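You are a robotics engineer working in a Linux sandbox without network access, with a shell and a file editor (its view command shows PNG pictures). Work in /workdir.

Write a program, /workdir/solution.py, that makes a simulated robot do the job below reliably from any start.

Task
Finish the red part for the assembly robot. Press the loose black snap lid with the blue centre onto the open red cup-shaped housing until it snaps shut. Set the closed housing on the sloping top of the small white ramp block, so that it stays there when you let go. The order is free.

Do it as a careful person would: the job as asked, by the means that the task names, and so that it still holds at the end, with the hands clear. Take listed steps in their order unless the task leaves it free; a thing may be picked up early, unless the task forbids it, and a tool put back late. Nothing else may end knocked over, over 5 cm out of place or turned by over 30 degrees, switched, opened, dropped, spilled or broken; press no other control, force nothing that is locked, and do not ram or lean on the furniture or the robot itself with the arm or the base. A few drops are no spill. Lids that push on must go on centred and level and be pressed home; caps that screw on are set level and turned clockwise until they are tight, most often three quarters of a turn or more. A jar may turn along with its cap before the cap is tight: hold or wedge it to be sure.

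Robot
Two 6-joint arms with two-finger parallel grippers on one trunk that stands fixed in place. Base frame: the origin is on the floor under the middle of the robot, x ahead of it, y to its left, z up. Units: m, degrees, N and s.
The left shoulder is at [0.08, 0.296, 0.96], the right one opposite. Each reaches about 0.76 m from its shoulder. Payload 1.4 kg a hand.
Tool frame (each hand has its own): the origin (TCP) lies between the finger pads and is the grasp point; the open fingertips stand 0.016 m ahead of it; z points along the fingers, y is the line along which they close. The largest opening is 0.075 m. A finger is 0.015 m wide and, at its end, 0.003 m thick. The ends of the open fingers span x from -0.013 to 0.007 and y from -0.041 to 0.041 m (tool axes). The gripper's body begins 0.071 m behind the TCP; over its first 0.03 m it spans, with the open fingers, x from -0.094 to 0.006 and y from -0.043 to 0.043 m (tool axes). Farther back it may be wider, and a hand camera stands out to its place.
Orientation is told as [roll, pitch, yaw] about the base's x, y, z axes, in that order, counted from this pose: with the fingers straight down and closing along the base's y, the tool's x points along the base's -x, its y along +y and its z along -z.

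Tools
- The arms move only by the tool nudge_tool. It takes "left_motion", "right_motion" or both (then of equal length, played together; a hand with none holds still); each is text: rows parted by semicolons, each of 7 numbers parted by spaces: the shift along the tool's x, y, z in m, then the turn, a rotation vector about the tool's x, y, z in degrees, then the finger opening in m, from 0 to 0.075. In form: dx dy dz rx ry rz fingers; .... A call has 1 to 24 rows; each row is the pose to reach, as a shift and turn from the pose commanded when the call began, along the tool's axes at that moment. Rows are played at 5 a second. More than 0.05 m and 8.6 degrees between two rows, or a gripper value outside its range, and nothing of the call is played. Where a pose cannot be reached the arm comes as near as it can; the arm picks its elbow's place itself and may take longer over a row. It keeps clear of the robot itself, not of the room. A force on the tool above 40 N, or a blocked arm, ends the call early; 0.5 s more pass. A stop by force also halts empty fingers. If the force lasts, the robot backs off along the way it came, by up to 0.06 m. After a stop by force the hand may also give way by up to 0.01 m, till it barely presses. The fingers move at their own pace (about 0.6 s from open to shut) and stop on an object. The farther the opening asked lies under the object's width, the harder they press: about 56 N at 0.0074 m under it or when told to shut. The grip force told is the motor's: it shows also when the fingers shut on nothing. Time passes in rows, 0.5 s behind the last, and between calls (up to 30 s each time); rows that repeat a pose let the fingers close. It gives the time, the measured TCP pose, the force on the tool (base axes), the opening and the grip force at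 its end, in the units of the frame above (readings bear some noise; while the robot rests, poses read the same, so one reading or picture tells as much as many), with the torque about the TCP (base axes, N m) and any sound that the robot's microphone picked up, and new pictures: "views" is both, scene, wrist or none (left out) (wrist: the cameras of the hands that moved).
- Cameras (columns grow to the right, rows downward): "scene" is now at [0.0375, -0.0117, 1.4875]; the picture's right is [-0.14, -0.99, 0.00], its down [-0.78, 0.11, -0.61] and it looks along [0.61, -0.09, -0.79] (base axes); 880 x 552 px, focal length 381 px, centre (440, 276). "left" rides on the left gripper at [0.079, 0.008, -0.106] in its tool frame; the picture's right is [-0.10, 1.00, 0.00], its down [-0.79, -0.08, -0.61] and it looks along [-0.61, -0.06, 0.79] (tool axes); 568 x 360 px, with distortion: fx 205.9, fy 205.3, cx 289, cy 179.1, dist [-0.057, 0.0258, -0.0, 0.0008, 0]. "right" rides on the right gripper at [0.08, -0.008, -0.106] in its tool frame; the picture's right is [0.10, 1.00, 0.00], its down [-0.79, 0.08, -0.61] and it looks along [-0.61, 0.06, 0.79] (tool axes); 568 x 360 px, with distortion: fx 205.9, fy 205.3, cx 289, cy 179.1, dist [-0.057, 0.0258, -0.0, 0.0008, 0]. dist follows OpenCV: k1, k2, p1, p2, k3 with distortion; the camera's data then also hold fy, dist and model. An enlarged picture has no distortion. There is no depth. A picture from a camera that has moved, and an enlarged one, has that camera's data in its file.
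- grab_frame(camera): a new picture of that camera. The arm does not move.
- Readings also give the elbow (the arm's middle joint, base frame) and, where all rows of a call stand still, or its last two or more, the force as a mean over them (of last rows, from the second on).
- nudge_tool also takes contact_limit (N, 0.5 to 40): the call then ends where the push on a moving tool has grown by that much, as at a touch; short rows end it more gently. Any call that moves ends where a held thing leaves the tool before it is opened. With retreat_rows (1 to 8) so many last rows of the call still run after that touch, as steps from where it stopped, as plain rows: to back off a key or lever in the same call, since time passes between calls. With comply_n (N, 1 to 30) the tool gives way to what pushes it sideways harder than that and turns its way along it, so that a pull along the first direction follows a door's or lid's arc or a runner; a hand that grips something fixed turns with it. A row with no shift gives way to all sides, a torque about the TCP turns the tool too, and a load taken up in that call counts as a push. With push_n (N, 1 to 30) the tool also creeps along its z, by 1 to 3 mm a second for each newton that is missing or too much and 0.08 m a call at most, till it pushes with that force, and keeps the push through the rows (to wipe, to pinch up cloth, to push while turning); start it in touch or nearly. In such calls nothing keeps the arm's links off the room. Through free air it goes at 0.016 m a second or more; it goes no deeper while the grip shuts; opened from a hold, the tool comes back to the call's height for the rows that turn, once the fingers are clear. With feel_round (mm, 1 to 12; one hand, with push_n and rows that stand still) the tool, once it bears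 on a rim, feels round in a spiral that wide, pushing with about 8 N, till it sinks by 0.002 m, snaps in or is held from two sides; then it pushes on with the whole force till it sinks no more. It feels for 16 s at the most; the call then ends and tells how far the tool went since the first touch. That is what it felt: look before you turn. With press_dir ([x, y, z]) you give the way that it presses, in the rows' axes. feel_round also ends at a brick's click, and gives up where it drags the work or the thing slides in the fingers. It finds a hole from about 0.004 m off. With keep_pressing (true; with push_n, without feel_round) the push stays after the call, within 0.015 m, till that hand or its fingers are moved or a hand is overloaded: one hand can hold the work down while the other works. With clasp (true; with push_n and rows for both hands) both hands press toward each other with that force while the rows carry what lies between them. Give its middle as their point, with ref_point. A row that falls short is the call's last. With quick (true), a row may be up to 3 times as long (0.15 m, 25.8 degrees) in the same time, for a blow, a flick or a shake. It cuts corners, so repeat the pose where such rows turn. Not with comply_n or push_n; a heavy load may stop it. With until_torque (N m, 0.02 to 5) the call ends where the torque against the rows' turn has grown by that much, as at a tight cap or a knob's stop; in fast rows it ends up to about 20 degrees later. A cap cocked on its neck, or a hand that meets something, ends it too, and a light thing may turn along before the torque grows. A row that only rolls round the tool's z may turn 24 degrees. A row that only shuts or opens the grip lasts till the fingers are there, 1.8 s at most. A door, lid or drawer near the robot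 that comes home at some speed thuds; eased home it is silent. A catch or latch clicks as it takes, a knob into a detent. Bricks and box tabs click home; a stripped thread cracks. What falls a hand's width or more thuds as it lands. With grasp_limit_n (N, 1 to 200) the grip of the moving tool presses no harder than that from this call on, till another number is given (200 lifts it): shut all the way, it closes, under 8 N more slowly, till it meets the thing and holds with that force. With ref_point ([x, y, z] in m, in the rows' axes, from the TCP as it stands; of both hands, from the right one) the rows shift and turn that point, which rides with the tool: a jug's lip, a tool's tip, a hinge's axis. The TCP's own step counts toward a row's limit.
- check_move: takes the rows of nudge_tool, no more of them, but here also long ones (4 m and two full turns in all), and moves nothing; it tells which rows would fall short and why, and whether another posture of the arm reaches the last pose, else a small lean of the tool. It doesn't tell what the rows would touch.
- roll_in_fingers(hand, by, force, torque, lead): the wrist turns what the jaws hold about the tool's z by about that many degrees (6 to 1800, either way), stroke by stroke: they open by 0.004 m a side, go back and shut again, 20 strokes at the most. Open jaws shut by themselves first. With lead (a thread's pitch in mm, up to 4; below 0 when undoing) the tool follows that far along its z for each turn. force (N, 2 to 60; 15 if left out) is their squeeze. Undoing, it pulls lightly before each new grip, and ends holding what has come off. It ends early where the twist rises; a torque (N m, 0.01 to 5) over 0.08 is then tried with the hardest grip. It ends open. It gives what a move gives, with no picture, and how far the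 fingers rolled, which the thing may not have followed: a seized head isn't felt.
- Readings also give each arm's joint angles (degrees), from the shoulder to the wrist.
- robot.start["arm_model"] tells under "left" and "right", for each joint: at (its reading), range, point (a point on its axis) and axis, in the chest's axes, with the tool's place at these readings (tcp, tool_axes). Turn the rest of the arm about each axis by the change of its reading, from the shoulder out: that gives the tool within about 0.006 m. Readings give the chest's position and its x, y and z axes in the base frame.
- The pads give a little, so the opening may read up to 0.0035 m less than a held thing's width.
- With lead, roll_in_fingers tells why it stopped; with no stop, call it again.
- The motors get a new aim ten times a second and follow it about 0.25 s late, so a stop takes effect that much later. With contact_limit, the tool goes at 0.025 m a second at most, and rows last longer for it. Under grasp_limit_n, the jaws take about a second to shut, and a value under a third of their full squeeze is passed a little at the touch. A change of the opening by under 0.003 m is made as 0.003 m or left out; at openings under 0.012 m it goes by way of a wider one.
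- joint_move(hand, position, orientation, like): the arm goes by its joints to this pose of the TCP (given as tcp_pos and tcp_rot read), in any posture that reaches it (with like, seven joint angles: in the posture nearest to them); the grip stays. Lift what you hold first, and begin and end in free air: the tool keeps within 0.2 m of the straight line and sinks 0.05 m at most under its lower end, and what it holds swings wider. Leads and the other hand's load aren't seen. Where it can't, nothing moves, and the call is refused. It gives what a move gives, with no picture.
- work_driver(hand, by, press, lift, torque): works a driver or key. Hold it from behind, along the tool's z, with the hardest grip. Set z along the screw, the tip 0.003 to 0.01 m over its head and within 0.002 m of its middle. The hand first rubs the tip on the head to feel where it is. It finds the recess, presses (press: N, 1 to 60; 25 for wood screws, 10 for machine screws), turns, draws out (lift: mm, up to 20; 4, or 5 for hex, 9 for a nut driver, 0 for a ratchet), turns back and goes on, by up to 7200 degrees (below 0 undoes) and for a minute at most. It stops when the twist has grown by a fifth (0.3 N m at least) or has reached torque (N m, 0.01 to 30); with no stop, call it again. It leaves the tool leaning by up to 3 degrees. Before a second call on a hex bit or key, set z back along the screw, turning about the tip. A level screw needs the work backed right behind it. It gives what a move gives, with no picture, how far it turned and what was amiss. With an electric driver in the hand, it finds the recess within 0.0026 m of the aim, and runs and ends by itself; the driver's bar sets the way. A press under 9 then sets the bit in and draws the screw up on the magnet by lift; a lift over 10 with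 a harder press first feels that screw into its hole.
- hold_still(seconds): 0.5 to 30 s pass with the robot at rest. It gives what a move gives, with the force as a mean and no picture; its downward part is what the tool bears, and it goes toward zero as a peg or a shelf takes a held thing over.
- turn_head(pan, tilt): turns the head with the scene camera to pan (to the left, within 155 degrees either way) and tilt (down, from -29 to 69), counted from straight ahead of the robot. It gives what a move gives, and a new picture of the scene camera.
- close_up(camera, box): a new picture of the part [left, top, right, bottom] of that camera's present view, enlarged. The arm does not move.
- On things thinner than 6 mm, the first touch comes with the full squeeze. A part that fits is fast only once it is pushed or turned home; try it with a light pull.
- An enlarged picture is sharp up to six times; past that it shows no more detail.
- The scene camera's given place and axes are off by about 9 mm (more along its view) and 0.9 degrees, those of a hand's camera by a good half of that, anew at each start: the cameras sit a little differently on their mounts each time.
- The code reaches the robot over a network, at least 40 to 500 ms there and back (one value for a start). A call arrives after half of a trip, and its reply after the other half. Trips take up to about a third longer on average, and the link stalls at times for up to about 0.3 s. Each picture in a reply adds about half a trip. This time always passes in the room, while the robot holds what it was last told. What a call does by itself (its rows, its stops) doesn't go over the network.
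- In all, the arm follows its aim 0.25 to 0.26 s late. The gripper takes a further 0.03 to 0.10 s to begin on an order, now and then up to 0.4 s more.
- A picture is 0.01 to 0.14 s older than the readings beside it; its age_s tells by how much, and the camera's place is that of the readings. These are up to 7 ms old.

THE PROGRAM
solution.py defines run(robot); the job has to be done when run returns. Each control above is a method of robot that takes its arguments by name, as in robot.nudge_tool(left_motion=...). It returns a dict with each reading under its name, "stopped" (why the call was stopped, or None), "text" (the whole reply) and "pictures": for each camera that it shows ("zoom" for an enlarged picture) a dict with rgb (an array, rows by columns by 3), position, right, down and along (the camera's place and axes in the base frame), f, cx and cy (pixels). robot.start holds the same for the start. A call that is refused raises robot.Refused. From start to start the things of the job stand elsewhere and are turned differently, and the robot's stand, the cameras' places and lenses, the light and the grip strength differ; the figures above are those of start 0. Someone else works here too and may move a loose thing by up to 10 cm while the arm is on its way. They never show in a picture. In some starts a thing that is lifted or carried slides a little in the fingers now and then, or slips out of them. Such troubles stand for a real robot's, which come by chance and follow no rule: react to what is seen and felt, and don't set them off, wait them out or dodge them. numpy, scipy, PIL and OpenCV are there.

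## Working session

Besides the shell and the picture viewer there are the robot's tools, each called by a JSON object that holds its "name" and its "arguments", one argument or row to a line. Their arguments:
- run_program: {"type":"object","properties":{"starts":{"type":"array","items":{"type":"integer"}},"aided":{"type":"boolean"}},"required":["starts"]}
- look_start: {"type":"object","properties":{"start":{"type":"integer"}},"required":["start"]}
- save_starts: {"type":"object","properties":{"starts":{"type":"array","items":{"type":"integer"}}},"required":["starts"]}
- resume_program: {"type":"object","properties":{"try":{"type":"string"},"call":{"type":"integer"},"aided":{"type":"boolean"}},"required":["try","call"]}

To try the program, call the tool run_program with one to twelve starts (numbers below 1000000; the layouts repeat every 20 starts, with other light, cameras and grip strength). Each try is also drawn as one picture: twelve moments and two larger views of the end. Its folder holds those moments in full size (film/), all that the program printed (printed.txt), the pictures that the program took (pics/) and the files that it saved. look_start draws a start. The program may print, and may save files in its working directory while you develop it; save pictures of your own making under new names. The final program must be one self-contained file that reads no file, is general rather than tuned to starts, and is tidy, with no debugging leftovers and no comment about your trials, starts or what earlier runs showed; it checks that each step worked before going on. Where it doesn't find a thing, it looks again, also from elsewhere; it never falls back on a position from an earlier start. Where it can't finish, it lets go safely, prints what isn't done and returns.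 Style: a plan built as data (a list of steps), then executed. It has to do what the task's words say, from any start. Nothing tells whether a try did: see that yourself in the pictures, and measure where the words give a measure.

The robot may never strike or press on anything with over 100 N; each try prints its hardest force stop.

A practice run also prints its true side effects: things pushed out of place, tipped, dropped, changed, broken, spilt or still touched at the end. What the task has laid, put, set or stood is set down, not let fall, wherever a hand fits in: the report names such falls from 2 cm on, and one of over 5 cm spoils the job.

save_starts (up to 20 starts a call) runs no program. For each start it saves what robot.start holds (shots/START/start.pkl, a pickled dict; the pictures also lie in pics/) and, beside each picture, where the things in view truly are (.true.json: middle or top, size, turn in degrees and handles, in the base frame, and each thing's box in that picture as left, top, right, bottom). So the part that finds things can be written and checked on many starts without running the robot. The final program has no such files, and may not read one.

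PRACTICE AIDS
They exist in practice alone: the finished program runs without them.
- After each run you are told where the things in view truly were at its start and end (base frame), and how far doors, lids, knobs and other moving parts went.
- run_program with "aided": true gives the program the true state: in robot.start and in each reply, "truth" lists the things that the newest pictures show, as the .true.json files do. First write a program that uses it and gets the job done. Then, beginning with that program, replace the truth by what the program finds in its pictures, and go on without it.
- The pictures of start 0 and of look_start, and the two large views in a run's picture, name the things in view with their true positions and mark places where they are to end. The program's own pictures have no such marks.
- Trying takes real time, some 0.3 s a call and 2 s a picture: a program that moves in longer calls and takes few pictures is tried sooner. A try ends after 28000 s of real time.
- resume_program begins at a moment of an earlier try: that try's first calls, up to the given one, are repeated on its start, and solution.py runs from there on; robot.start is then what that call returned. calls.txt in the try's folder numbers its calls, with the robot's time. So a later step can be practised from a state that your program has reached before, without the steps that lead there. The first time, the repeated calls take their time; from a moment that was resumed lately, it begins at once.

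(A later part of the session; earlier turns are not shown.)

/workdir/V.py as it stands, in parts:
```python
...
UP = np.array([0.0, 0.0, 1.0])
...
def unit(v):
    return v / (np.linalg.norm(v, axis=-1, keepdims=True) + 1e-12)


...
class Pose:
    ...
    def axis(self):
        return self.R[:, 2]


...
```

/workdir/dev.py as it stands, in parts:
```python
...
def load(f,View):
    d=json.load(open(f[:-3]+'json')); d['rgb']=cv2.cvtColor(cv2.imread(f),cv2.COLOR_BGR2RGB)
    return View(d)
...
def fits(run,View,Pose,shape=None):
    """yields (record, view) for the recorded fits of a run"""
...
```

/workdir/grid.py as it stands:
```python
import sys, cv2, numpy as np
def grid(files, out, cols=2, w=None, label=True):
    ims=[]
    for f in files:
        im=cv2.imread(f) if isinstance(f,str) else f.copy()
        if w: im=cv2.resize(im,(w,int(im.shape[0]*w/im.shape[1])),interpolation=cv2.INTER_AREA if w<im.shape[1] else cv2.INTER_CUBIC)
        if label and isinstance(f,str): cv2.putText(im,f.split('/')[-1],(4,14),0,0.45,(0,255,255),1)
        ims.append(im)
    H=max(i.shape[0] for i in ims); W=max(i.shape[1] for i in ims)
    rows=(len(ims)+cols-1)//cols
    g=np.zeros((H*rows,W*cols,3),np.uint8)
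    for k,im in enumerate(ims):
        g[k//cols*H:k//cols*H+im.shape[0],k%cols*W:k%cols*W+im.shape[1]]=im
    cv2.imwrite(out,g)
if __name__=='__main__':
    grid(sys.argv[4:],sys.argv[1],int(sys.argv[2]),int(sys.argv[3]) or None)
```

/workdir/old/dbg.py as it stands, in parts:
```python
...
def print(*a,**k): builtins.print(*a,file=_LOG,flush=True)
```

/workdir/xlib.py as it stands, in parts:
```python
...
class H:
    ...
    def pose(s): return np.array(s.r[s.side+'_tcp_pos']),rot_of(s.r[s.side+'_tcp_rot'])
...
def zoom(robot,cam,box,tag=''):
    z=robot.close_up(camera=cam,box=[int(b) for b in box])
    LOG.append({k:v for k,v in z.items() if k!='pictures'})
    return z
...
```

```bash
cd /workdir; cat job.py
```

```text
# ---------------------------------------------------------------- choosing how to hold a part

SEAT = {HOUSING: Pose(UP * LID_HOME * MM), SPOT: Pose((0, 0, 0)),
        RAMP: Pose(MM * np.array([5.0, -4.0, ramp_top(5.0)]), turn((0, RAMP_SLOPE, 0)))}
SHORT_OF_LIP = Pose((-0.0105, 0, 0))
GRIP_HEIGHT = {LID: 0.0046, HOUSING: 0.011, CLOSED: 0.012}      # of the fingertips above the part's foot
TILTS = (28, 31, 25, 34, 22, 37, 40, 43, 46, 49, 53, 57)        # of the fingers against the part's axis
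SWINGS = (0, 10, -10, 20, -20, 30, -30, 45, -45)                # of the hand about the part's axis
LEANS = {HOUSING: (0,), SPOT: (0,), RAMP: (0, 4, 8, 12, 16, 20)}    # of the load against its seat
SNAP_FORCE = 22.0
AMPLE_ROOM = 0.015
AMPLE_REACH, LEAST_REACH = 0.014, 0.002
DETOUR_COST = 2.5


def gaps(points, radii, others):
    """For each of the other parts, how near these balls come to it."""
    return [((pose.inverse() @ points @ shape.hull[:, :3].T + shape.hull[:, 3]).max(1) - radii).min()
            for shape, pose in others]


def parts_but(places, part):
    return [(shape, pose) for shape, pose in places.items() if shape not in (part, SPOT)]


def stance(hand, place, grip, others, spare, force=0.0):
    """The best way round to hold a part at that place, with reach to spare: a cost, and the tool's pose or None."""
    arm, (points, radii) = hand.arm, hand_balls(READY)
    heading = arm.heading(place.p) - np.degrees(np.arctan2(-grip.R[0, 1], grip.R[1, 1]))
    options = []
    for swing in SWINGS:
        tool = Pose(place.p, turn_onto(UP, place.axis) @ turn(UP * (heading + swing))) @ grip
        rooms = np.array(gaps(tool @ points, radii, others) + [(tool @ points[-1])[2] - radii[-1] - BENCH_Z])
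        if rooms.min() > 0:
            options.append((abs(swing) / 15 + 400 * np.maximum(AMPLE_ROOM - rooms, 0).sum(), tool))
    for cost, tool in sorted(options, key=lambda option: option[0])[:4]:
        joints = hand.joints_for(tool.shifted(arm.outward(place.p) * spare + UP * 0.015))
        if joints is not None and arm.stray(joints, arm.lag_for(joints, tool.R @ TIP, -UP * force)) < LONGEST_LAG:
            return cost, tool
    return np.inf, None


def seating(hand, part, onto, places, grip, spare, force=0.0):
    """The same on the part's seat. On a far ramp it may come down leaning, on the near edge of its foot."""
    seat = places[onto] @ (SEAT[onto] @ SHORT_OF_LIP if onto is RAMP else SEAT[onto])
    for lean in LEANS[onto]:
        leaning = Pose(seat.p + seat.axis * FLANGE_RADIUS * MM * np.sin(np.radians(lean)),
                       turn(np.cross(hand.arm.outward(seat.p), UP) * lean) @ seat.R)
        cost, tool = stance(hand, leaning, grip, parts_but(places, part), spare, force)
        if tool:
            return cost + lean / 4, tool
    return np.inf, None


def grasp_for(hand, part, onto, places, spare_here, spare_there):
    """The grasp that suits both the part's place and its seat: a cost, and the tool's pose or None."""
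    best, force = (np.inf, None), SNAP_FORCE * (onto is HOUSING)
    for tilt in TILTS:
        bias = abs(tilt - TILTS[0]) / (4 if onto is HOUSING else 8)
        if bias < best[0]:
            R = tool_turn(0, tilt)
            grip = Pose(UP * GRIP_HEIGHT[part] - R @ TIP, R)
            cost, tool = stance(hand, places[part], grip, parts_but(places, part), spare_here)
            if tool:
                cost += bias + seating(hand, part, onto, places, grip, spare_there, force)[0]
            if cost < best[0]:
                best = cost, tool
    return best


# ---------------------------------------------------------------- the job

Step = namedtuple("Step", "action hand part onto")

ROUNDS = 10
TRAVEL_HEIGHT = 0.075
CARRY_HEIGHT = {LID: 0.038, HOUSING: 0.02, CLOSED: 0.02}
GRIP_SLACK = {LID: 0.0012, HOUSING: 0.003, CLOSED: 0.003}
LANDING = {HOUSING: (0.0014, 0.0012, 0.0037), RAMP: (0.0022, 0.001, 0.003)}    # off centre, aimed gap, widest gap
HEAD_AIMS = ((5, 50), (25, 50), (-20, 50), (5, 62))
PUSHES = (8, 6, 2, 2, 2, 2, 2, 2)


class Job:
    def __init__(self, robot):
        self.robot = robot
        self.head = Eye(robot)
        self.hands = [Hand(robot, side) for side in ("left", "right")]
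        self.places = {}
        self.snapped = False
        self.spare = AMPLE_REACH
        self.aim = None

    @property
    def body(self):
        return CLOSED if self.snapped else HOUSING

    def on_ramp(self):
        if CLOSED not in self.places or RAMP not in self.places:
            return False
        seat, housing = self.places[RAMP] @ SEAT[RAMP], self.places[CLOSED]
        return np.linalg.norm(housing.p - seat.p) < 0.015 and angle_between(housing.axis, seat.axis) < 10

    # -------- looking

    def viewpoints(self):
        for pan, tilt in HEAD_AIMS:
            self.head.whole = self.head.take(self.robot.turn_head(pan=pan, tilt=tilt))
            yield self.head
        self.robot.turn_head(pan=HEAD_AIMS[0][0], tilt=HEAD_AIMS[0][1])
        for hand in self.hands:
            for heading in (10, -30):
                hand.travel(hand.arm.station(heading, 0.34, 10))
                hand.overview()
                yield hand
            self.park(hand)

    def survey(self):
        """Parks the arms and finds the parts, from one viewpoint after another."""
        wanted = (RAMP, CLOSED) if self.snapped else (RAMP, HOUSING, LID)
        earlier, self.places = self.places, {}
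        for hand in self.hands:
            self.park(hand)
        for eye in self.viewpoints():
            for part in wanted:
                if part not in self.places:
                    self.find(eye, part, earlier.get(part))
            if len(self.places) == len(wanted):
                for hand in self.hands:
                    self.park(hand)
                self.head.overview()
                return
        missing = " and the ".join(NAME[part] for part in wanted if part not in self.places)
        self.places = {part: pose for part, pose in earlier.items() if part is RAMP}
        raise Trouble(f"the {missing} cannot be seen")

    def find(self, eye, part, earlier):
        """Looks closely at each likely place; the height of what a part stands on gives its range."""
        guesses, middle = patches(eye.whole, part)[:4], UP * PATCH[part][1]
        if part is RAMP and earlier and all(np.linalg.norm(guess.p - earlier.p) > 0.03 for guess in guesses):
            guesses.append(Pose((*earlier.p[:2], BENCH_Z)))
        under = {LID: HOUSING, CLOSED: RAMP}.get(part)
        if under in self.places:
            on_top = self.places[under] @ SEAT[under]
            shown = eye.whole.at_height(eye.whole.project(on_top @ middle), BENCH_Z + middle[2])
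            guesses = [on_top if np.linalg.norm((guess.p - shown)[:2]) < 0.03 else guess for guess in guesses]
        best = GOOD_FIT[part]
        for guess in guesses:
            view = eye.close_up(guess @ part.cloud, 0.03)
            seen, share = eye.spot(view, part, guess, 0.03, any_turn=part is RAMP)
            if share >= best:
                place = view.at_height(view.project(seen.p), guess.p[2])
                best, self.places[part] = share, Pose(place, turn_onto(seen.axis, guess.axis) @ seen.R)

    def hiding(self, hand, part):
        """The parts that may stand in front of this one, as the hand's camera sees them."""
        def distance(pose):
            return np.linalg.norm(pose.p - hand.whole.pose.p)

        things = [(shape, pose) for shape, pose in parts_but(self.places, part)
                  if shape is not hand.load and 0.06 < distance(pose) < distance(self.places[part]) - 0.03]
        return things + ([(hand.load, hand.pose @ hand.held)] if hand.load else [])

    def refind(self, hand, part, radius, view=None):
        guess = self.places[part]
        view = view or hand.close_up(guess @ part.cloud, radius)
        seen, share = hand.spot(view, part, guess, radius, self.hiding(hand, part))
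        if share < GOOD_FIT[part]:
            raise Trouble(f"the {NAME[part]} is not where it was")
        self.places[part] = hand.level_by(seen, guess.axis)

    def arrive(self, hand, part):
        """Takes the first close look at a part; what the estimate was off by, the others are off by too."""
        guess = self.places[part]
        self.refind(hand, part, 0.035)
        error = self.places[part].p - guess.p
        if np.linalg.norm(error) > 0.04:
            raise Trouble(f"the {NAME[part]} has been moved")
        for other in self.places:
            if other is not part:
                self.places[other] = self.places[other].shifted(error)

    def check_load(self, hand, view=None):
        """Sees how the load sits in the fingers now."""
        shape, guess = LID_TOP if hand.load is LID else hand.load, hand.pose @ hand.held
        seen, share = hand.spot(view or hand.close_up(guess @ shape.cloud, 0.008), shape, guess, 0.008)
        if share < FAIR_FIT:
            raise Trouble(f"the {NAME[hand.load]} has shifted in the fingers")
        hand.held = hand.pose.inverse() @ seen

    def sight(self, hand, onto):
        """How far the load is from where it is to come down, from one picture of both."""
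        points = np.vstack([self.places[onto] @ onto.cloud, hand.pose @ hand.held @ hand.load.cloud])
        view = hand.close_up(points, 0.005)
        self.check_load(hand, view)
        self.refind(hand, onto, 0.008, view)
        DBGSIGHT(self, hand, onto)
        return (hand.pose @ hand.held).p - (self.places[onto] @ self.aim).p

    # -------- planning

    def transfer(self, part, onto, places, spare):
        """The cost of taking a part to its seat, and that transfer with the best hand for it."""
        costs = [grasp_for(hand, part, onto, places, spare, spare)[0] + 10 * hand.arm.reach(places[onto].p)
                 for hand in self.hands]
        return min(costs), (self.hands[np.argmin(costs)], part, onto)

    def route(self, places, spare):
        """The cost and the list of the transfers that finish the job from these places."""
        legs = [self.transfer(CLOSED, RAMP, {CLOSED: places[self.body], RAMP: places[RAMP]}, spare)]
        if not self.snapped:
            legs.insert(0, self.transfer(LID, HOUSING, places, spare))
        return sum(cost for cost, _ in legs), [move for _, move in legs]

    def free_spots(self, hands):
        """Bare places on the bench, well clear of the parts, the handiest for these hands first."""
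        others = parts_but(self.places, None)
        spots = [spot for spot in bare_places(self.head.whole)
                 if all(np.linalg.norm(spot.p - pose.p) > 0.09 for _, pose in others)]
        return sorted(spots, key=lambda spot: max(hand.arm.reach(spot.p) for hand in hands))

    def best_route(self, spare):
        """Straight, or after the housing or the lid has been moved to where both hands reach it well."""
        cost, moves = self.route(self.places, spare)
        spots = self.free_spots(self.hands)[:8]
        for part in (CLOSED,) if self.snapped else (HOUSING, LID):
            for spot in spots:
                rest_cost, rest = self.route({**self.places, part: spot}, spare)
                if rest_cost + DETOUR_COST < cost:
                    first_cost, first = self.transfer(part, SPOT, {**self.places, SPOT: spot}, spare)
                    if first_cost < np.inf:
                        cost, moves, self.places[SPOT] = rest_cost + DETOUR_COST, [first, *rest], spot
                if rest_cost < np.inf:
                    break
        return moves if cost < np.inf else None

    def plan(self):
        """The steps that are still to do."""
        if self.on_ramp():
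            return []
        moves = self.best_route(self.spare) or self.best_route(LEAST_REACH)
        if not moves:
            raise Trouble("the parts are out of reach")
        finish = {SPOT: self.set_down, HOUSING: self.press_home, RAMP: self.set_on_ramp}
        return [Step(action, hand, part, onto) for hand, part, onto in moves
                for action in (self.pick, finish[onto], self.review)]

    # -------- moves that the steps share

    def rise(self, hand):
        short = BENCH_Z + TRAVEL_HEIGHT - hand.tip[2]
        if short > 0.008:
            hand.travel(hand.pose.shifted(UP * short))

    def park(self, hand):
        home = hand.arm.station(40, 0.25, 0)
        if np.linalg.norm(home.p - hand.pose.p) > 0.03:
            self.rise(hand)
            hand.opening = WIDE
            hand.travel(home)

    def reachable(self, tool, part):
        if not tool:
            self.spare += 0.005
            raise Trouble(f"the {NAME[part]} is hard to reach")
        return tool

    def seated(self, hand, onto):
        """The tool's pose with the load on its seat; that is the aim from now on."""
        tool = self.reachable(seating(hand, hand.load, onto, self.places, hand.held.inverse(), LEAST_REACH)[1], onto)
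        self.aim = self.places[onto].inverse() @ tool @ hand.held
        DBGSAY("AIM", NAME[onto], "lean", round(angle_between(self.aim.axis, SEAT[onto].axis), 1))
        return tool

    def carry(self, hand, onto, rise):
        """Takes the load to above its seat, as low as the parts on the way allow."""
        goal, others = self.seated(hand, onto).shifted(UP * rise), parts_but(self.places, hand.load)
        points, radii = hand_balls(hand.width)
        foot = hand.held @ hand.load.cloud[::6]
        points, radii = np.vstack([points, foot]), np.r_[radii, np.zeros(len(foot))]
        for height in self.places[RAMP].p[2] + np.arange(CARRY_HEIGHT[hand.load], 0.07, 0.005):
            start, end = (pose.shifted(UP * max(height - (pose @ hand.held).p[2], least))
                          for pose, least in ((hand.pose, 0.012), (goal, 0.0)))
            way = [start.toward(end, part) for part in np.linspace(0, 1, 15)]
            if all(min(gaps(pose @ points, radii, others)) > 0.01 for pose in way):
                break
        hand.travel(start, stride=0.012)
        self.check_load(hand)
        hand.travel(end, stride=0.02)
        self.check_load(hand)

    def landings(self, hand, onto):
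        """Lowers the load to its seat, anew after each miss; yields whenever it is there and well centred."""
        off_centre, aimed_gap, widest_gap = LANDING[onto]
        self.arrive(hand, onto)
        hand.travel(self.seated(hand, onto).shifted(UP * 0.018), stride=0.012)
        self.sight(hand, onto)
        for _ in range(20):
            aim = self.places[onto] @ self.aim
            R = turn_onto((hand.pose @ hand.held).axis, aim.axis) @ hand.pose.R
            hand.go(Pose(aim.p + UP * 0.01 - R @ hand.held.p, R), near=0.003, stride=0.01)
            miss = self.sight(hand, onto)
            for _ in range(5):
                if np.linalg.norm(miss[:2]) > off_centre:
                    break
                if miss[2] < widest_gap:
                    yield
                else:
                    hand.sink(miss[2] - aimed_gap)
                miss = self.sight(hand, onto)
            if miss[2] < 0.006:
                hand.sink(-0.007)
                self.sight(hand, onto)
        raise Trouble(f"the {NAME[hand.load]} does not come down on the middle of the {NAME[onto]}")

    def push(self, hand):
        """Presses the lid harder and harder, as far as the arm can; tells whether it has snapped home."""
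        point, pushed = (hand.pose @ hand.held).p, np.zeros(3)
        frame = turn(UP * hand.arm.heading(point))
        hand.sounds.clear()
        forces = [(0, 0, -8), (0, 0, -14), (0, 0, -18)]
        for a in (2, 3.5, 5):
            forces += [(0, a, -18), (0, -a, -18), (a + 1.5, 0, -18), (-a - 1.5, 0, -18)]
        forces += [(0, 0, -18), (0, 0, -22)]
        try:
            for force in forces:
                more = frame @ force - pushed
                if hand.arm.stray(hand.joints, hand.lag + hand.arm.lag_for(hand.joints, point - hand.pose.p, more)) > LONGEST_LAG:
                    DBGSAY("UNDER skip", force)
                    continue
                hand.lean_on(point, more)
                pushed += more
                DBGSIGHT2(self, hand, HOUSING, f"UNDER {force} at {(frame.T @ ((hand.pose @ hand.held).p - point) * 1000).round(1)}")
                if any("snap" in sound for sound in hand.sounds):
                    break
            hand.lean_on(point, -pushed)
        finally:
            self.snapped = any("snap" in sound for sound in hand.sounds)
        DBGSAY("PUSH", pushed, self.snapped)
        return self.snapped

    def release(self, hand, part, place):
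        """Opens the fingers, draws them back, and sees that the part has stayed."""
        self.places[part] = place
        hand.ease()
        hand.set_fingers(READY)
        hand.travel(hand.pose.shifted(-0.04 * hand.pose.axis), stride=0.012)
        self.refind(hand, part, 0.015)

    # -------- the steps

    def pick(self, hand, part, onto):
        def grasp():
            return self.reachable(grasp_for(hand, part, onto, self.places, LEAST_REACH, self.spare)[1]
                                  or grasp_for(hand, part, onto, self.places, LEAST_REACH, LEAST_REACH)[1], part)

        over = part.cloud[:, 2].max() - GRIP_HEIGHT[part]
        hand.travel(grasp().shifted(UP * (over + 0.045)))
        if not hand.knows_camera:
            hand.find_fingertips()
        self.arrive(hand, part)
        grip = self.places[part].inverse() @ grasp()
        hand.opening = READY
        hand.travel(self.places[part] @ grip.shifted(UP * (over + 0.012)), stride=0.015)
        self.refind(hand, part, 0.015)
        hand.go(self.places[part] @ grip.shifted(UP * 0.004), stride=0.01)
        for _ in range(10):
            self.refind(hand, part, 0.008)
            miss = self.places[part] @ (UP * GRIP_HEIGHT[part]) - hand.tip
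            DBGSAY("GRIPMISS", (miss * 1000).round(1))
            if np.linalg.norm(miss[:2]) < 0.002 and abs(miss[2]) < GRIP_SLACK[part]:
                break
            hand.creep(miss, least=np.array([0.001, 0.8 * GRIP_SLACK[part], 0.001]))
        else:
            raise Trouble(f"the fingers do not settle round the {NAME[part]}")
        hand.set_fingers(SHUT)
        if not hand.grips:
            raise Trouble(f"the fingers missed the {NAME[part]}")
        hand.load, hand.held = part, hand.pose.inverse() @ self.places[part]
        self.check_load(hand)

    def set_down(self, hand, part, onto):
        self.carry(hand, onto, 0.018)
        hand.touch_down()
        self.check_load(hand)
        self.release(hand, part, Pose((hand.pose @ hand.held).p))

    def press_home(self, hand, part, onto):
        self.carry(hand, onto, 0.02)
        for _ in self.landings(hand, onto):
            if self.push(hand):
                break
        DBGSIGHT2(self, hand, onto, 'AFTER')
        del self.places[LID]
        self.release(hand, CLOSED, self.places.pop(HOUSING))

    def set_on_ramp(self, hand, part, onto):
        self.carry(hand, onto, 0.03)
        next(self.landings(hand, onto))
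        self.release(hand, part, self.places[onto] @ SEAT[onto])
        DBGSAY("ONRAMP", (((self.places[RAMP] @ SEAT[RAMP]).inverse() @ self.places[CLOSED].p) * 1000).round(1))
        if not self.on_ramp():
            raise Trouble("the closed housing has not stayed on the ramp")

    def review(self, hand, part, onto):
        """With the hands clear, sees that everything stands where the plan has it."""
        expected = self.places
        self.survey()
        for thing, pose in self.places.items():
            DBGSAY("REVIEW", NAME[thing], ((pose.p - expected[thing].p) * 1000).round(0))
            if np.linalg.norm((pose.p - expected[thing].p)[:2]) > 0.04:
                raise Trouble(f"the {NAME[thing]} has been moved")
        if onto is RAMP and not self.on_ramp():
            raise Trouble("the closed housing has not stayed on the ramp")

    # -------- after a failed step

    def let_go(self, hand):
        """Puts down whatever the hand still holds, on a free spot if there is one, and opens the fingers."""
        if hand.load and hand.grips and not (hand.load is LID and self.snapped):
            try:
                hand.ease()
                self.head.overview()
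                for spot in self.free_spots([hand])[:1]:
                    self.places[SPOT] = Pose((*spot.p[:2], self.places[RAMP].p[2]))
                    self.set_down(hand, hand.load, SPOT)
            except Trouble:
                pass
            if hand.load and hand.grips:
                hand.touch_down()
        hand.load = None
        if hand.opening == SHUT and hand.width > 0.005:
            hand.ease()
            hand.set_fingers(READY)


def run(robot):
    job = Job(robot)
    for _ in range(ROUNDS):
        try:
            for hand in job.hands:
                job.let_go(hand)
            job.survey()
            plan = job.plan()
            DBGSAY("PLAN", [(s.hand.name[0], NAME.get(s.part), NAME.get(s.onto)) for s in plan[::3]])
            for action, hand, part, onto in plan:
                DBGSAY("STEP", action.__name__, hand.name, NAME.get(part), NAME.get(onto))
                action(hand, part, onto)
            print("Done: the lid is snapped shut and the closed housing stands on the ramp.")
            return
        except (Trouble, robot.Refused) as trouble:
            DBGSAY("TROUBLE", trouble)
            print(f"A step failed: {trouble}.")
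    for hand in job.hands:
        with suppress(Trouble, robot.Refused):
            job.let_go(hand)
            job.park(hand)
    print("Not done:", "the closed housing is not seen to stand on the ramp." if job.snapped
          else "the lid is not snapped shut, and the housing is not on the ramp.")
```

```bash
cd /workdir; ls runs | tail -30; grep -n "STEP\|TROUBLE\|pic 12[5-9]\|pic 13[0-9]" runs/020_start135/log.txt | tail -40
```

```text
017_start18
017_start7
018_start0
018_start14
018_start15
018_start16
018_start2
018_start3
018_start5
018_start9
019_start100
019_start101
019_start102
019_start106
019_start108
019_start109
019_start111
019_start112
019_start115
019_start116
019_start117
019_start119
020_start120
020_start123
020_start124
020_start127
020_start129
020_start135
020_start137
020_start139
8:STEP pick left housing free spot
16:TROUBLE the housing is not where it was
26:STEP pick left housing free spot
43:STEP set_down left housing free spot
66:STEP review left housing free spot
78:STEP pick right lid housing
98:STEP press_home right lid housing
146:STEP review right lid housing
158:STEP pick left closed housing ramp
171:STEP set_on_ramp left closed housing ramp
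187:TROUBLE the ramp is not where it was
```

```bash
cd /workdir; cat dev.py; cat runs/019_start115/solution.py | sed -n '/def push/,/def release/p'
```

```text
import json, cv2, numpy as np, glob
from grid import grid
np.set_printoptions(precision=4,suppress=True,linewidth=200)
def load(f,View):
    d=json.load(open(f[:-3]+'json')); d['rgb']=cv2.cvtColor(cv2.imread(f),cv2.COLOR_BGR2RGB)
    return View(d)
def draw(view,items,crop=None,up=1,gamma=0.7):
    im=cv2.cvtColor((255*(view.rgb/255)**gamma).astype(np.uint8),cv2.COLOR_RGB2BGR)
    im=cv2.resize(im,None,fx=up,fy=up,interpolation=cv2.INTER_CUBIC)
    allp=[]
    for shape,pose in items:
        for f,pts,n in shape.edges(view,pose):
            uv=(view.project(pose@pts)+0.5)*up-0.5; allp.append(uv)
            for u,v in uv:
                if abs(u)<1e4 and abs(v)<1e4: cv2.circle(im,(int(round(u)),int(round(v))),1,(0,255,0),-1)
    if crop:
        a=np.vstack(allp); c=((a.min(0)+a.max(0))/2).astype(int)
        im=cv2.getRectSubPix(im,crop,(float(c[0]),float(c[1])))
    return im
def fits(run,View,Pose,shape=None):
    """yields (record, view) for the recorded fits of a run"""
    import pickle
    idx={int(cv2.imread(f).astype(np.int64).sum()):f for f in glob.glob(run+'/pics/*zoom.png')}
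    fh=open(run+'/fits.pkl','rb')
    while True:
        try: r=pickle.load(fh)
        except EOFError: return
        if (shape is None or r['shape'] in shape) and r['call'] in idx:
            v=load(idx[r['call']],View); v.pose=Pose(*r['cam']); r['guess']=Pose(*r['guess']); r['pose']=Pose(*r['pose'])
            yield r,v
    def push(self, hand):
        """Presses the lid harder and harder, as far as the arm can; tells whether it has snapped home."""
        point, pushed = (hand.pose @ hand.held).p, 0.0
        hand.sounds.clear()
        try:
            for force in PUSHES:
                more = hand.arm.lag_for(hand.joints, point - hand.pose.p, -UP * force)
                if hand.arm.stray(hand.joints, hand.lag + more) > LONGEST_LAG:
                    break
                hand.lean_on(point, -UP * force)
                pushed += force
                DBGSIGHT2(self, hand, HOUSING, f"UNDER {pushed}") if pushed in (8, 14, 20) else 0
                if any("snap" in sound for sound in hand.sounds):
                    break
            hand.lean_on(point, UP * pushed)
        finally:
            self.snapped = any("snap" in sound for sound in hand.sounds)
        DBGSAY("PUSH", pushed, self.snapped)
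        return self.snapped

    def release(self, hand, part, place):
```

```bash
cd /workdir; sed -n 156,230p runs/020_start135/log.txt | cut -c1-260
```

```text
REVIEW ramp [-5. -2.  4.]
REVIEW closed housing [-6. -0.  4.]
STEP pick left closed housing ramp
   l t127.8 at [ 375.3    3.3 1010.7] q [43.4 16.9 80.7 51.6 90.1 -0.6] lag [ 0.3   0.78 -0.85 -0.66  0.12  0.21] F [-3.3, 3.7, -3.4] w 0.0746 0.0 
      miss r,t,z [-1.7  0.8 -2.5]
   pic 54 closed housing [0.3889 0.0116 0.9087] lean [-0.9 -0.3] share 0.99
   l t130.4 at [383.3  16.9 969.9] q [41.2 12.1 97.8 34.5 90.   0. ] lag [-0.18 -0.38  0.2  -0.23  0.1   0.29] F [5.5, -5.3, 3.0] w 0.0556 0.1 
      miss r,t,z [-1.1 -0.6  1.2]
   pic 55 closed housing [0.3907 0.0128 0.908 ] lean [-0.2 -0.1] share 0.95
   l t132.8 at [387.   17.5 937.1] q [ 40.8  14.1 102.7  28.1  89.8  -0.1] lag [-0.05  0.56  0.34 -0.32  0.2   0.1 ] F [-4.0, 1.2, 1.8] w 0.0556 0.0 
      miss r,t,z [-0.4  1.  -2.8]
   pic 56 closed housing [0.39   0.0129 0.9077] lean [0.5 0.3] share 0.84
GRIPMISS [-0.7 -1.3 -1.5]
   l t134.9 at [387.   17.3 936.6] q [ 40.8  14.2 102.8  28.   89.8  -0.1] lag [-0.1   0.58  0.34 -0.26  0.2   0.1 ] F [-1.97, 1.17, 0.85] w 0.0385 50.6 
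   pic 57 closed housing [0.3913 0.0133 0.9077] lean [-0.2 -0.1] share 0.8
STEP set_on_ramp left closed housing ramp
AIM ramp lean 12.0
   l t137.1 at [386.2  17.9 958. ] q [40.8 13.1 99.2 32.6 89.8 -0.1] lag [ 0.   -0.57 -0.75  0.47  0.    0.  ] F [-0.6, -0.2, -3.5] w 0.0385 50.4 
      miss r,t,z [-1.  -0.1  0.3]
   pic 58 closed housing [0.3904 0.014  0.9291] lean [-0.2 -0.2] share 0.81
   l t141.3 at [563.6 206.8 991.7] q [11.1 52.1 26.4 77.9 91.8 -0.4] lag [-0.28 -1.24  2.58 -2.05  0.32  0.3 ] F [-1.7, -0.9, -1.0] w 0.0385 50.0 
      miss r,t,z [-1.8 -1.4 -4.3]
   pic 59 closed housing [0.5634 0.2077 0.9623] lean [ 4.1 11. ] share 0.8
   pic 60 ramp [0.541  0.2093 0.8862] lean [0.3 3.1] share 0.55
AIM ramp lean 8.0
   l t144.6 at [561.8 203.5 994.2] q [11.4 45.1 39.4 69.5 91.4 -0.2] lag [ 0.08  2.27  2.27  2.78 -0.98  0.51] F [-8.4, 1.8, 1.8] w 0.0385 50.2 
      miss r,t,z [18.   2.  35.5]
   l t146.2 at [547.9 204.8 968.8] q [11.3 47.4 40.  72.6 90.8 -0.5] lag [ 0.1   1.58  2.08  1.75 -0.74  0.3 ] F [-0.7, 0.6, 7.5] w 0.0385 50.2 
      miss r,t,z [ 4.1  0.6 10.1]
   pic 61 closed housing [0.5472 0.2055 0.9395] lean [ 3.9 12.2] share 0.74
   pic 62 ramp [0.5573 0.2168 0.8863] lean [7.4 1.9] share 0.28
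TROUBLE the ramp is not where it was
   l t148.7 at [549.  205.8 969. ] q [11.2 47.5 39.7 72.7 90.7 -0.6] lag [ 0.1 -0.1  0.3 -0.1  0.1  0.1] F [-7.5, 1.8, 1.7] w 0.0385 50.4 
   l t150.6 at [550.6 204.9 968.6] q [11.2 47.6 39.7 72.2 90.6 -0.7] lag [0.   1.06 0.   0.5  0.1  0.1 ] F [4.6, -0.4, 8.5] w 0.0385 50.2 
   l t151.6 at [552.2 204.2 968.5] q [11.3 47.8 39.5 72.  90.6 -0.7] lag [-0.1   1.22  0.2   0.2   0.    0.  ] F [-0.2, -0.8, 7.2] w 0.0385 50.2 
   l t152.6 at [552.2 203.9 968.6] q [11.3 47.9 39.3 72.  90.6 -0.7] lag [0.   1.48 0.2  0.   0.   0.  ] F [-3.2, 1.5, 7.1] w 0.0385 49.9 
   l t153.7 at [552.5 203.9 968.3] q [11.3 47.8 39.6 71.8 90.6 -0.7] lag [ 0.    1.93 -0.3   0.2   0.    0.  ] F [-0.3, 0.7, 8.7] w 0.0385 49.8 
   l t154.9 at [555.6 202.6 966.7] q [11.3 47.7 40.3 70.6 90.5 -0.8] lag [ 0.    2.39 -0.7   1.2   0.1   0.1 ] F [-1.5, 0.6, 8.6] w 0.0385 49.6 
   l t156.1 at [562.5 201.3 962.1] q [11.3 48.1 40.9 68.4 90.5 -0.8] lag [ 0.    2.34 -0.6   2.2   0.    0.  ] F [2.2, -1.5, 9.7] w 0.0385 49.8 
   l t157.4 at [570.  199.5 957. ] q [11.4 48.5 41.7 66.  90.5 -1. ] lag [-0.1   2.29 -0.8   2.4   0.    0.2 ] F [-1.0, 0.0, 7.9] w 0.0385 50.7 
   l t158.9 at [571.2 199.6 956.2] q [11.3 48.7 41.4 65.9 90.4 -1.1] lag [0.1  2.44 0.3  0.1  0.1  0.1 ] F [-6.2, 0.5, 9.5] w 0.0385 49.7 
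   l t159.9 at [571.5 200.  956.2] q [11.3 48.8 41.2 66.  90.4 -1.2] lag [ 0.    2.68  0.2  -0.1   0.    0.1 ] F [-5.5, 1.0, 9.1] w 0.0385 49.9 
   l t160.9 at [571.3 199.7 955.9] q [11.3 48.6 41.7 65.7 90.4 -1.2] lag [ 0.    3.22 -0.5   0.3   0.    0.  ] F [-2.1, 0.4, 10.7] w 0.0385 49.7 
   l t162.4 at [571.5 199.4 956.7] q [11.4 48.4 41.9 65.5 90.3 -1.3] lag [-0.1  0.2 -0.2  0.2  0.1  0.1] F [3.5, -1.1, 6.0] w 0.0385 49.6 
   l t164.0 at [566.3 200.2 946.6] q [11.3 49.8 41.3 67.1 90.3 -1.2] lag [ 0.  -1.2  0.4 -1.4  0.1  0. ] F [-0.76, 0.52, 2.64] w 0.0566 0.0 
   l t165.2 at [558.8 202.5 990.6] q [11.1 43.2 43.7 67.  89.9 -1.3] lag [ 0.2  -2.65  0.08 -1.88  0.4   0.1 ] F [9.0, -2.3, 1.4] w 0.0566 0.0 
      miss r,t,z [ -5.5   0.8 -20.4]
   l t166.4 at [ 565.3  199.7 1017.9] q [11.3 41.1 42.3 65.8 90.  -1.2] lag [ 0.24 -1.47  0.33 -2.02  0.6  -0.1 ] F [9.6, -2.1, 4.3] w 0.0566 0.0 
      miss r,t,z [ 1.4 -0.7  6.9]
   l t169.6 at [ 243.7  456.3 1042.3] q [-39.8   1.9  88.   87.3  91.    0.6] lag [-0.41 -1.21  1.94 -1.98 -1.   -0.38] F [-0.9, -1.1, -1.4] w 0.075 0.1 
      miss r,t,z [-5.5  1.6  6.3]
   l t170.6 at [ 249.   460.2 1035. ] q [-40.1   2.6  88.9  85.3  90.1  -0.7] lag [-0.23 -0.7   1.77 -1.21 -0.59  0.26] F [1.0, -0.5, 3.0] w 0.075 0.1 
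      miss r,t,z [ 1.1  1.2 -1. ]
   pic 63 ramp [ 0.6603 -0.2992  0.9395] lean [ 1.1 -1.4] share 0.41
   pic 64 ramp [0.5426 0.1986 0.9272] lean [ 0.5 -0.1] share 0.67
   pic 65 closed housing [0.549  0.1962 0.9444] lean [ 2.5 21.9] share 1.0
PLAN []
```

```bash
cd /workdir; R=runs/020_start135; python3 grid.py view/a.png 3 560 $R/dbg_054.jpg $R/dbg_058.jpg $R/dbg_059.jpg $R/dbg_060.jpg $R/dbg_061.jpg $R/dbg_062.jpg; cat $R/printed.txt; sed -n 125,140p $R/calls.txt | cut -c1-250
```

```text
A step failed: the housing is not where it was.
A step failed: the ramp is not where it was.
Done: the lid is snapped shut and the closed housing stands on the ramp.
125 154.9 s nudge_tool
126 156.1 s nudge_tool
127 157.4 s nudge_tool
128 158.9 s nudge_tool
129 159.9 s nudge_tool
130 160.9 s nudge_tool
131 162.4 s nudge_tool
132 164.0 s nudge_tool
133 165.2 s nudge_tool
134 166.4 s nudge_tool
135 169.6 s nudge_tool
136 170.6 s nudge_tool
137 171.9 s turn_head
138 172.5 s close_up
139 173.6 s close_up
140 174.7 s close_up
```

View /workdir/view/a.png

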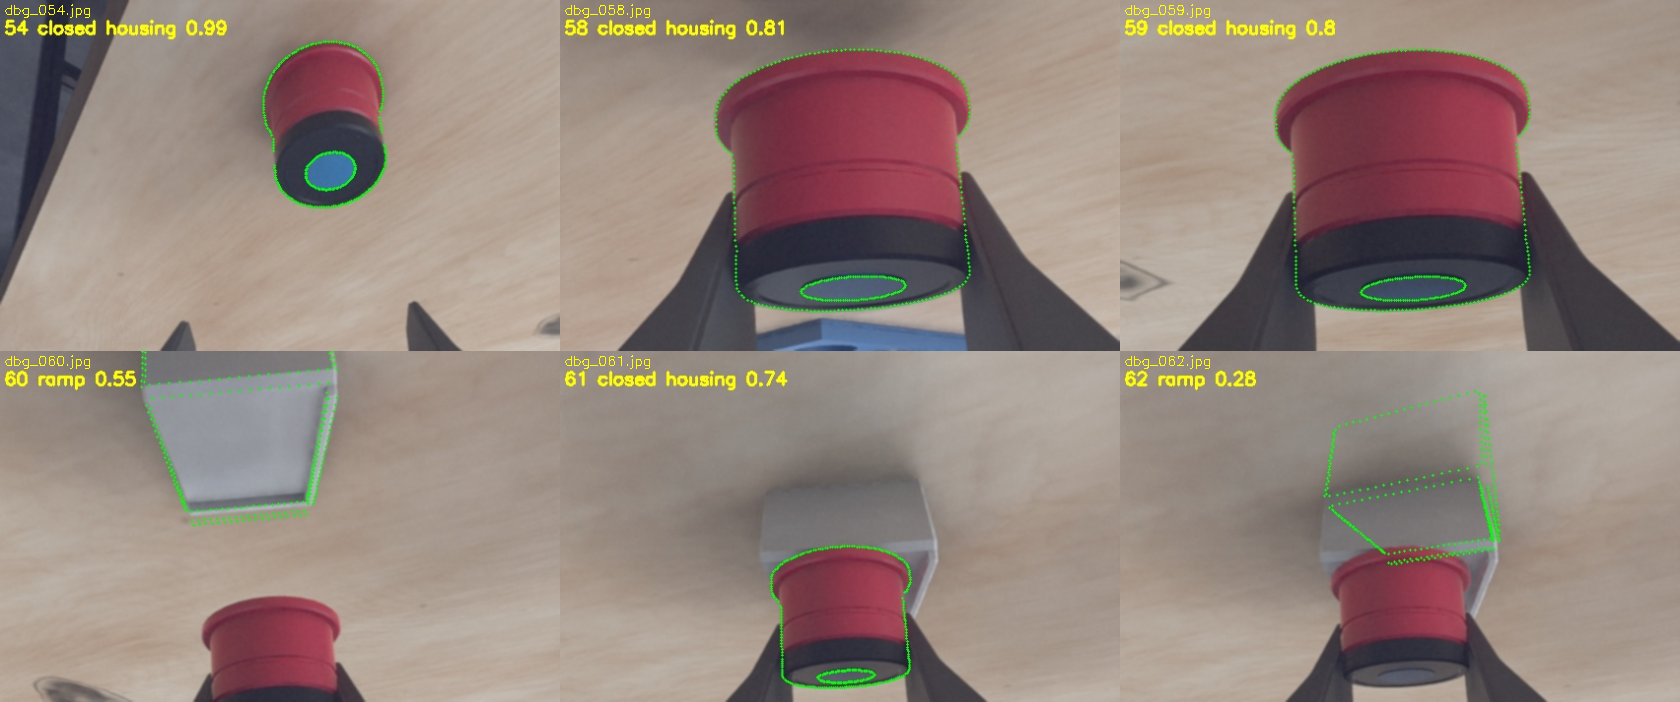

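```bash
cd /workdir; export OMP_NUM_THREADS=1; cat > t7.py <<'EOF'
import re,glob,pickle,json,sys,cv2,numpy as np
from V import *
np.set_printoptions(precision=1,suppress=True,linewidth=200)
for run in sys.argv[1:]:
    q={}; last=None; pics={}
    for l in open(run+'/log.txt'):
        m=re.match(r'\s+([lr]) t[\d.]+ at \[(.*?)\] q \[(.*?)\]',l)
        if m: last=(m[1],np.array(m[3].split(),float))
        m=re.match(r'\s+pic (\d+) ',l)
        if m: pics[int(m[1])]=last
    idx={int(cv2.imread(f).astype(np.int64).sum()):f for f in glob.glob(run+'/pics/*zoom.png')}
    fh=open(run+'/fits.pkl','rb'); prev=None
    print(run)
    while True:
        try: r=pickle.load(fh)
        except EOFError: break
        if r['lean']<3 or r['share']<0.5 or r['radius']<0.012 or r['call'] not in idx: continue
        d=json.load(open(idx[r['call']][:-3]+'json'))
        Rrep=np.column_stack([d[k] for k in ('right','down','along')])
        cam=Pose(*r['cam']); pose=Pose(*r['pose']); g=Pose(*r['guess'])
        if g.axis[2]<0.99: continue
        up=Rrep@cam.R.T@pose.axis
        side,j=pics[r['n']]
        base=np.array([0.06,0.3 if side=='l' else -0.3,0]); o=unit((pose.p-base)*(1,1,0)); t=np.cross(UP,o)
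        print(f"  {r['n']:3d} {side} {r['shape']:15s} {r['share']:.2f} q",j[1:4],'tilt %.0f'%(180-j[1:4].sum()),'err r,t',np.degrees([up@o,up@t]),'moved',1000*np.array([(pose.p-g.p)@o,(pose.p-g.p)@t,(pose.p-g.p)[2]]))
EOF
python3 t7.py runs/020_start135 runs/019_start115 runs/020_start137 runs/020_start139 runs/019_start108
```

```text
runs/020_start135
    6 l housing         0.98 q [40.7 45.9 61.1] tilt 32 err r,t [ 5.5 -0.4] moved [-12.5  17.8 -12.2]
   13 l housing         0.94 q [36.6 49.9 70.2] tilt 23 err r,t [ 5.6 -0.5] moved [ 0.6 11.9 -8.1]
   14 l housing         0.99 q [33.6 64.3 59.5] tilt 23 err r,t [ 5.7 -0.6] moved [-0.7  2.3 -0.6]
   21 l housing         0.99 q [25.  74.1 62.5] tilt 18 err r,t [ 5.6 -0.5] moved [ 1.4  0.8 -0.3]
   27 r lid             0.96 q [33.2 60.8 58. ] tilt 28 err r,t [ 1.8 -0.4] moved [ 3.2  3.6 -5.1]
   28 r lid             0.97 q [35.7 65.  53.2] tilt 26 err r,t [ 1.8 -0.4] moved [-0.5  0.2  0.2]
   35 r housing         0.99 q [22.9 78.7 52.3] tilt 26 err r,t [ 2.4 -0.6] moved [-2.6 -3.6  0.9]
   50 r closed housing  1.00 q [20.5 76.8 57.8] tilt 25 err r,t [ 1.8 -0.7] moved [4.1 0.4 0.2]
   54 l closed housing  0.99 q [16.9 80.7 51.6] tilt 31 err r,t [ 4.8 -0.2] moved [ -1.3  16.2 -11.3]
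   55 l closed housing  0.95 q [12.1 97.8 34.5] tilt 36 err r,t [4.7 0. ] moved [ 2.   1.2 -0.8]
   60 l ramp            0.55 q [52.1 26.4 77.9] tilt 24 err r,t [8.5 0.1] moved [-28.4  -7.8 -22.6]
runs/019_start115
    6 l housing         0.99 q [40.1 46.1 61.1] tilt 33 err r,t [5.3 1. ] moved [-12.9   1.6  -6.1]
    7 l housing         1.00 q [44.8 46.1 61.9] tilt 27 err r,t [5.3 0.9] moved [0.3 0.9 1.7]
   15 l housing         0.99 q [22.5 76.  61.6] tilt 20 err r,t [5.6 1. ] moved [-0.2  0.7 -0. ]
   21 r lid             0.99 q [37.3 54.  60.4] tilt 28 err r,t [ 1.5 -0.3] moved [-8.8 -1.6 -4.6]
   22 r lid             0.94 q [35.2 66.  52.7] tilt 26 err r,t [ 1.5 -0.4] moved [-0.3 -2.3  0.5]
   30 r housing         0.97 q [19.2 82.8 52.3] tilt 26 err r,t [ 1.9 -0.4] moved [ 1.8 -1.6  0.9]
   73 r closed housing  1.00 q [17.4 81.3 56.9] tilt 24 err r,t [ 1.6 -0.6] moved [2.5 1.3 0.2]
   78 l closed housing  1.00 q [ 8.  94.4 36.1] tilt 42 err r,t [4.4 1.4] moved [-4.4  8.3 -8.8]
   79 l closed housing  0.96 q [  9.4 102.6  29.4] tilt 39 err r,t [4.7 1.3] moved [0.4 1.2 0.2]
   85 l ramp            0.79 q [43.6 42.7 66.4] tilt 27 err r,t [5.5 0.5] moved [  1.1 -10.2   5.1]
runs/020_start137
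    6 r lid             0.98 q [26.7 70.4 54.8] tilt 28 err r,t [-5.1 -1.6] moved [13.2 -4.7  8.4]
    7 r lid             0.97 q [26.2 77.6 46.5] tilt 30 err r,t [-5.3 -1.6] moved [ 1.9 -1.7  1.8]
   13 r housing         0.97 q [37.  54.8 59.3] tilt 29 err r,t [-4.8 -1.6] moved [1.8 3.6 1.3]
   84 r closed housing  0.99 q [35.2 52.8 63.3] tilt 29 err r,t [-5.2 -1.7] moved [ 0.7 -0.7  0.5]
   89 l closed housing  1.00 q [41.4 45.8 54.2] tilt 39 err r,t [ 3.7 -0.5] moved [ -1.3  14.  -11.1]
   90 l closed housing  0.99 q [47.5 43.9 55.5] tilt 33 err r,t [ 3.7 -0.6] moved [0.3 1.7 2.9]
   96 l ramp            0.81 q [46.1 40.4 66.7] tilt 27 err r,t [ 5.  -0.6] moved [-1.7 -6.3  2.5]
runs/020_start139
    7 r lid             1.00 q [21.3 78.5 52.6] tilt 28 err r,t [ 2.4 -2.8] moved [13.5 -8.4 -9. ]
    8 r lid             0.99 q [26.5 79.5 48.3] tilt 26 err r,t [ 2.3 -2.9] moved [ 0.7 -0.9  1.3]
   16 r housing         0.96 q [25.7 73.8 55.5] tilt 25 err r,t [ 2.9 -2.8] moved [0.6 0.7 1.2]
   81 r closed housing  0.99 q [24.9 71.3 59.9] tilt 24 err r,t [ 2.4 -3.2] moved [ 0.7 -0.7 -0.2]
   87 l closed housing  1.00 q [39.9 47.1 56.6] tilt 36 err r,t [0.2 1.6] moved [15.7  9.4 -3.7]
   88 l closed housing  0.96 q [45.1 46.9 53. ] tilt 35 err r,t [0.1 1.7] moved [0.1 2.  0.3]
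   95 l ramp            0.91 q [41.6 44.2 73. ] tilt 21 err r,t [1.  1.2] moved [-0.4  9.1 -2.6]
runs/019_start108
    7 r housing         0.97 q [48.3 33.3 67.6] tilt 31 err r,t [-2.2 -2.4] moved [21.  -6.7  7. ]
    8 r housing         0.94 q [47.  42.4 57.3] tilt 33 err r,t [-2.1 -2.7] moved [-0.7 -2.2  0.8]
   15 r housing         0.99 q [18.4 83.4 49.5] tilt 29 err r,t [-2.1 -2.6] moved [ 1.6 -0.6  0.9]
   21 r lid             0.98 q [19.1 82.3 48.6] tilt 30 err r,t [-2.5 -2.3] moved [ 19.2 -11.7   3.5]
   22 r lid             0.99 q [22.5 85.  42.2] tilt 30 err r,t [-2.5 -2.3] moved [ 0.3 -2.4  0.4]
   32 r housing         0.98 q [20.4 80.6 50.6] tilt 28 err r,t [-2.1 -2.4] moved [ 0.1 10.2  0.8]
   45 r closed housing  0.99 q [18.  79.5 54.2] tilt 28 err r,t [-2.7 -2.6] moved [ 1.3 -0.9  0.7]
   50 l closed housing  1.00 q [26.7 65.4 59.6] tilt 28 err r,t [ 1.9 -2.8] moved [18.1 16.4 -4.4]
   51 l closed housing  1.00 q [32.8 63.9 57.2] tilt 26 err r,t [ 1.8 -2.8] moved [-0.1  2.9  1.1]
   57 l ramp            0.91 q [47.5 32.8 82.6] tilt 17 err r,t [ 3.1 -3.7] moved [-3.6  1.1 -1.3]
```

```bash
cd /workdir; sed -n 100,120p runs/020_start135/calls.txt; cat > solution.py <<'EOF'
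def run(robot):
    keys = ("t", "left_tcp_pos", "left_tcp_rot", "left_joint angles", "stopped")
    print({k: robot.start.get(k) for k in keys})
    for camera in ("left", "scene", "left"):
        r = robot.grab_frame(camera=camera)
        print(camera, [(t.get("name"), t.get("middle", t.get("top"))) for t in r.get("truth", [])][:8] if isinstance(r.get("truth"), list) else r.get("truth"))
        print(r["pictures"][camera]["position"], r["pictures"][camera]["along"])
    r = robot.hold_still(seconds=1)
    print({k: r.get(k) for k in keys})
    r = robot.grab_frame(camera="left")
EOF
```

```text
100 121.8 s close_up
101 123.0 s close_up
102 123.6 s grab_frame
103 127.8 s nudge_tool
104 128.1 s close_up
105 130.4 s nudge_tool
106 130.7 s close_up
107 132.8 s nudge_tool
108 133.1 s close_up
109 134.9 s nudge_tool
110 135.3 s close_up
111 137.1 s nudge_tool
112 137.4 s close_up
113 141.3 s nudge_tool
114 141.6 s close_up
115 142.3 s close_up
116 144.6 s nudge_tool
117 146.2 s nudge_tool
118 146.6 s close_up
119 148.7 s nudge_tool
120 149.0 s grab_frame
```

{"name": "resume_program", "arguments": {
  "try": "020_start135",
  "call": 113,
  "aided": true
}}

```text
start 135: the program ran to its end; ended at 145 s after 5 calls; force stops 0; side effects: housing red/cap is still touched; picture: runs/021_start135/film.png
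truly, at the start (base frame, m): flanged housing middle [0.508, 0.031, 0.932], turned -104.0 degrees; steep ramp block middle [0.559, 0.201, 0.938], turned -14.0 degrees; bench scale tare button middle [0.594, -0.531, 0.939], slid to -0.0 (shut 0.0, open 0.002); card box middle [0.645, 0.438, 0.95], turned 21.0 degrees; snap lid middle [0.5, -0.081, 0.925], turned 0.0 degrees
truly, at the end (base frame, m): flanged housing middle [0.555, 0.204, 0.971], turned -82.0 degrees; steep ramp block middle [0.559, 0.201, 0.938], turned -14.0 degrees; snap lid middle [0.558, 0.203, 0.985], turned 47.0 degrees; card box middle [0.645, 0.438, 0.95], turned 21.0 degrees; bench scale tare button middle [0.594, -0.531, 0.939], slid to -0.0 (shut 0.0, open 0.002); workpiece middle [0.745, 0.582, 0.944], turned 0.0 degrees; round holder middle [0.745, 0.582, 0.949], turned 4.0 degrees; gauge probe middle [0.655, -0.625, 1.092], slid to -0.0 (shut 0.0, open 0.05); bench scale middle [0.68, -0.476, 0.929], turned -90.0 degrees
truly, parts that move: bench scale tare button slides from 0 (shut) to 2 (open) mm: -0 at the start, -0 to -0 on the way, -0 at the end; feed belt key slides from 0 (shut) to 3 (open) mm: -0 at the start, -0 to -0 on the way, -0 at the end; place key slides from 0 (shut) to 3 (open) mm: -0 at the start, -0 to -0 on the way, -0 at the end; gauge probe slides from 0 (shut) to 50 (open) mm: -0 at the start, -0 to -0 on the way, -0 at the end
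{'t': 141.3, 'left_tcp_pos': [0.5635, 0.2067, 0.9918], 'left_tcp_rot': [2.0, -23.5, -11.6], 'left_joint angles': [11.1, 52.1, 0.0, 26.4, 77.9, 91.8, -0.4], 'stopped': None}
left [('flanged housing', None), ('steep ramp block', None), ('snap lid', None), ('card box', None), ('bench scale tare button', None), ('gauge probe', None), ('bench scale', None)]
[0.4529 0.2338 1.0504] [ 0.8379 -0.2051 -0.5059]
scene [('flanged housing', None), ('steep ramp block', None), ('snap lid', None), ('card box', None), ('bench scale tare button', None), ('round holder', None), ('gauge probe', None), ('bench scale', None)]
[0.0389 0.0075 1.4923] [ 0.6403  0.0567 -0.766 ]
left [('flanged housing', None), ('steep ramp block', None), ('snap lid', None), ('card box', None), ('bench scale tare button', None), ('round holder', None), ('gauge probe', None), ('bench scale', None)]
[0.4544 0.2337 1.0519] [ 0.8465 -0.2069 -0.4905]
{'t': 144.5, 'left_tcp_pos': [0.5653, 0.2068, 0.9831], 'left_tcp_rot': [2.0, -22.7, -11.6], 'left_joint angles': [11.1, 53.4, 0.0, 25.9, 77.9, 91.8, -0.5], 'stopped': None}
```

```bash
cd /workdir; R=runs/021_start135; ls $R/pics; python3 grid.py view/a.png 2 800 $R/pics/*left.png runs/020_start135/pics/13[12]_zoom.png
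```

```text
135_left.json
135_left.png
136_scene.json
136_scene.png
137_left.json
137_left.png
139_left.json
139_left.png
```

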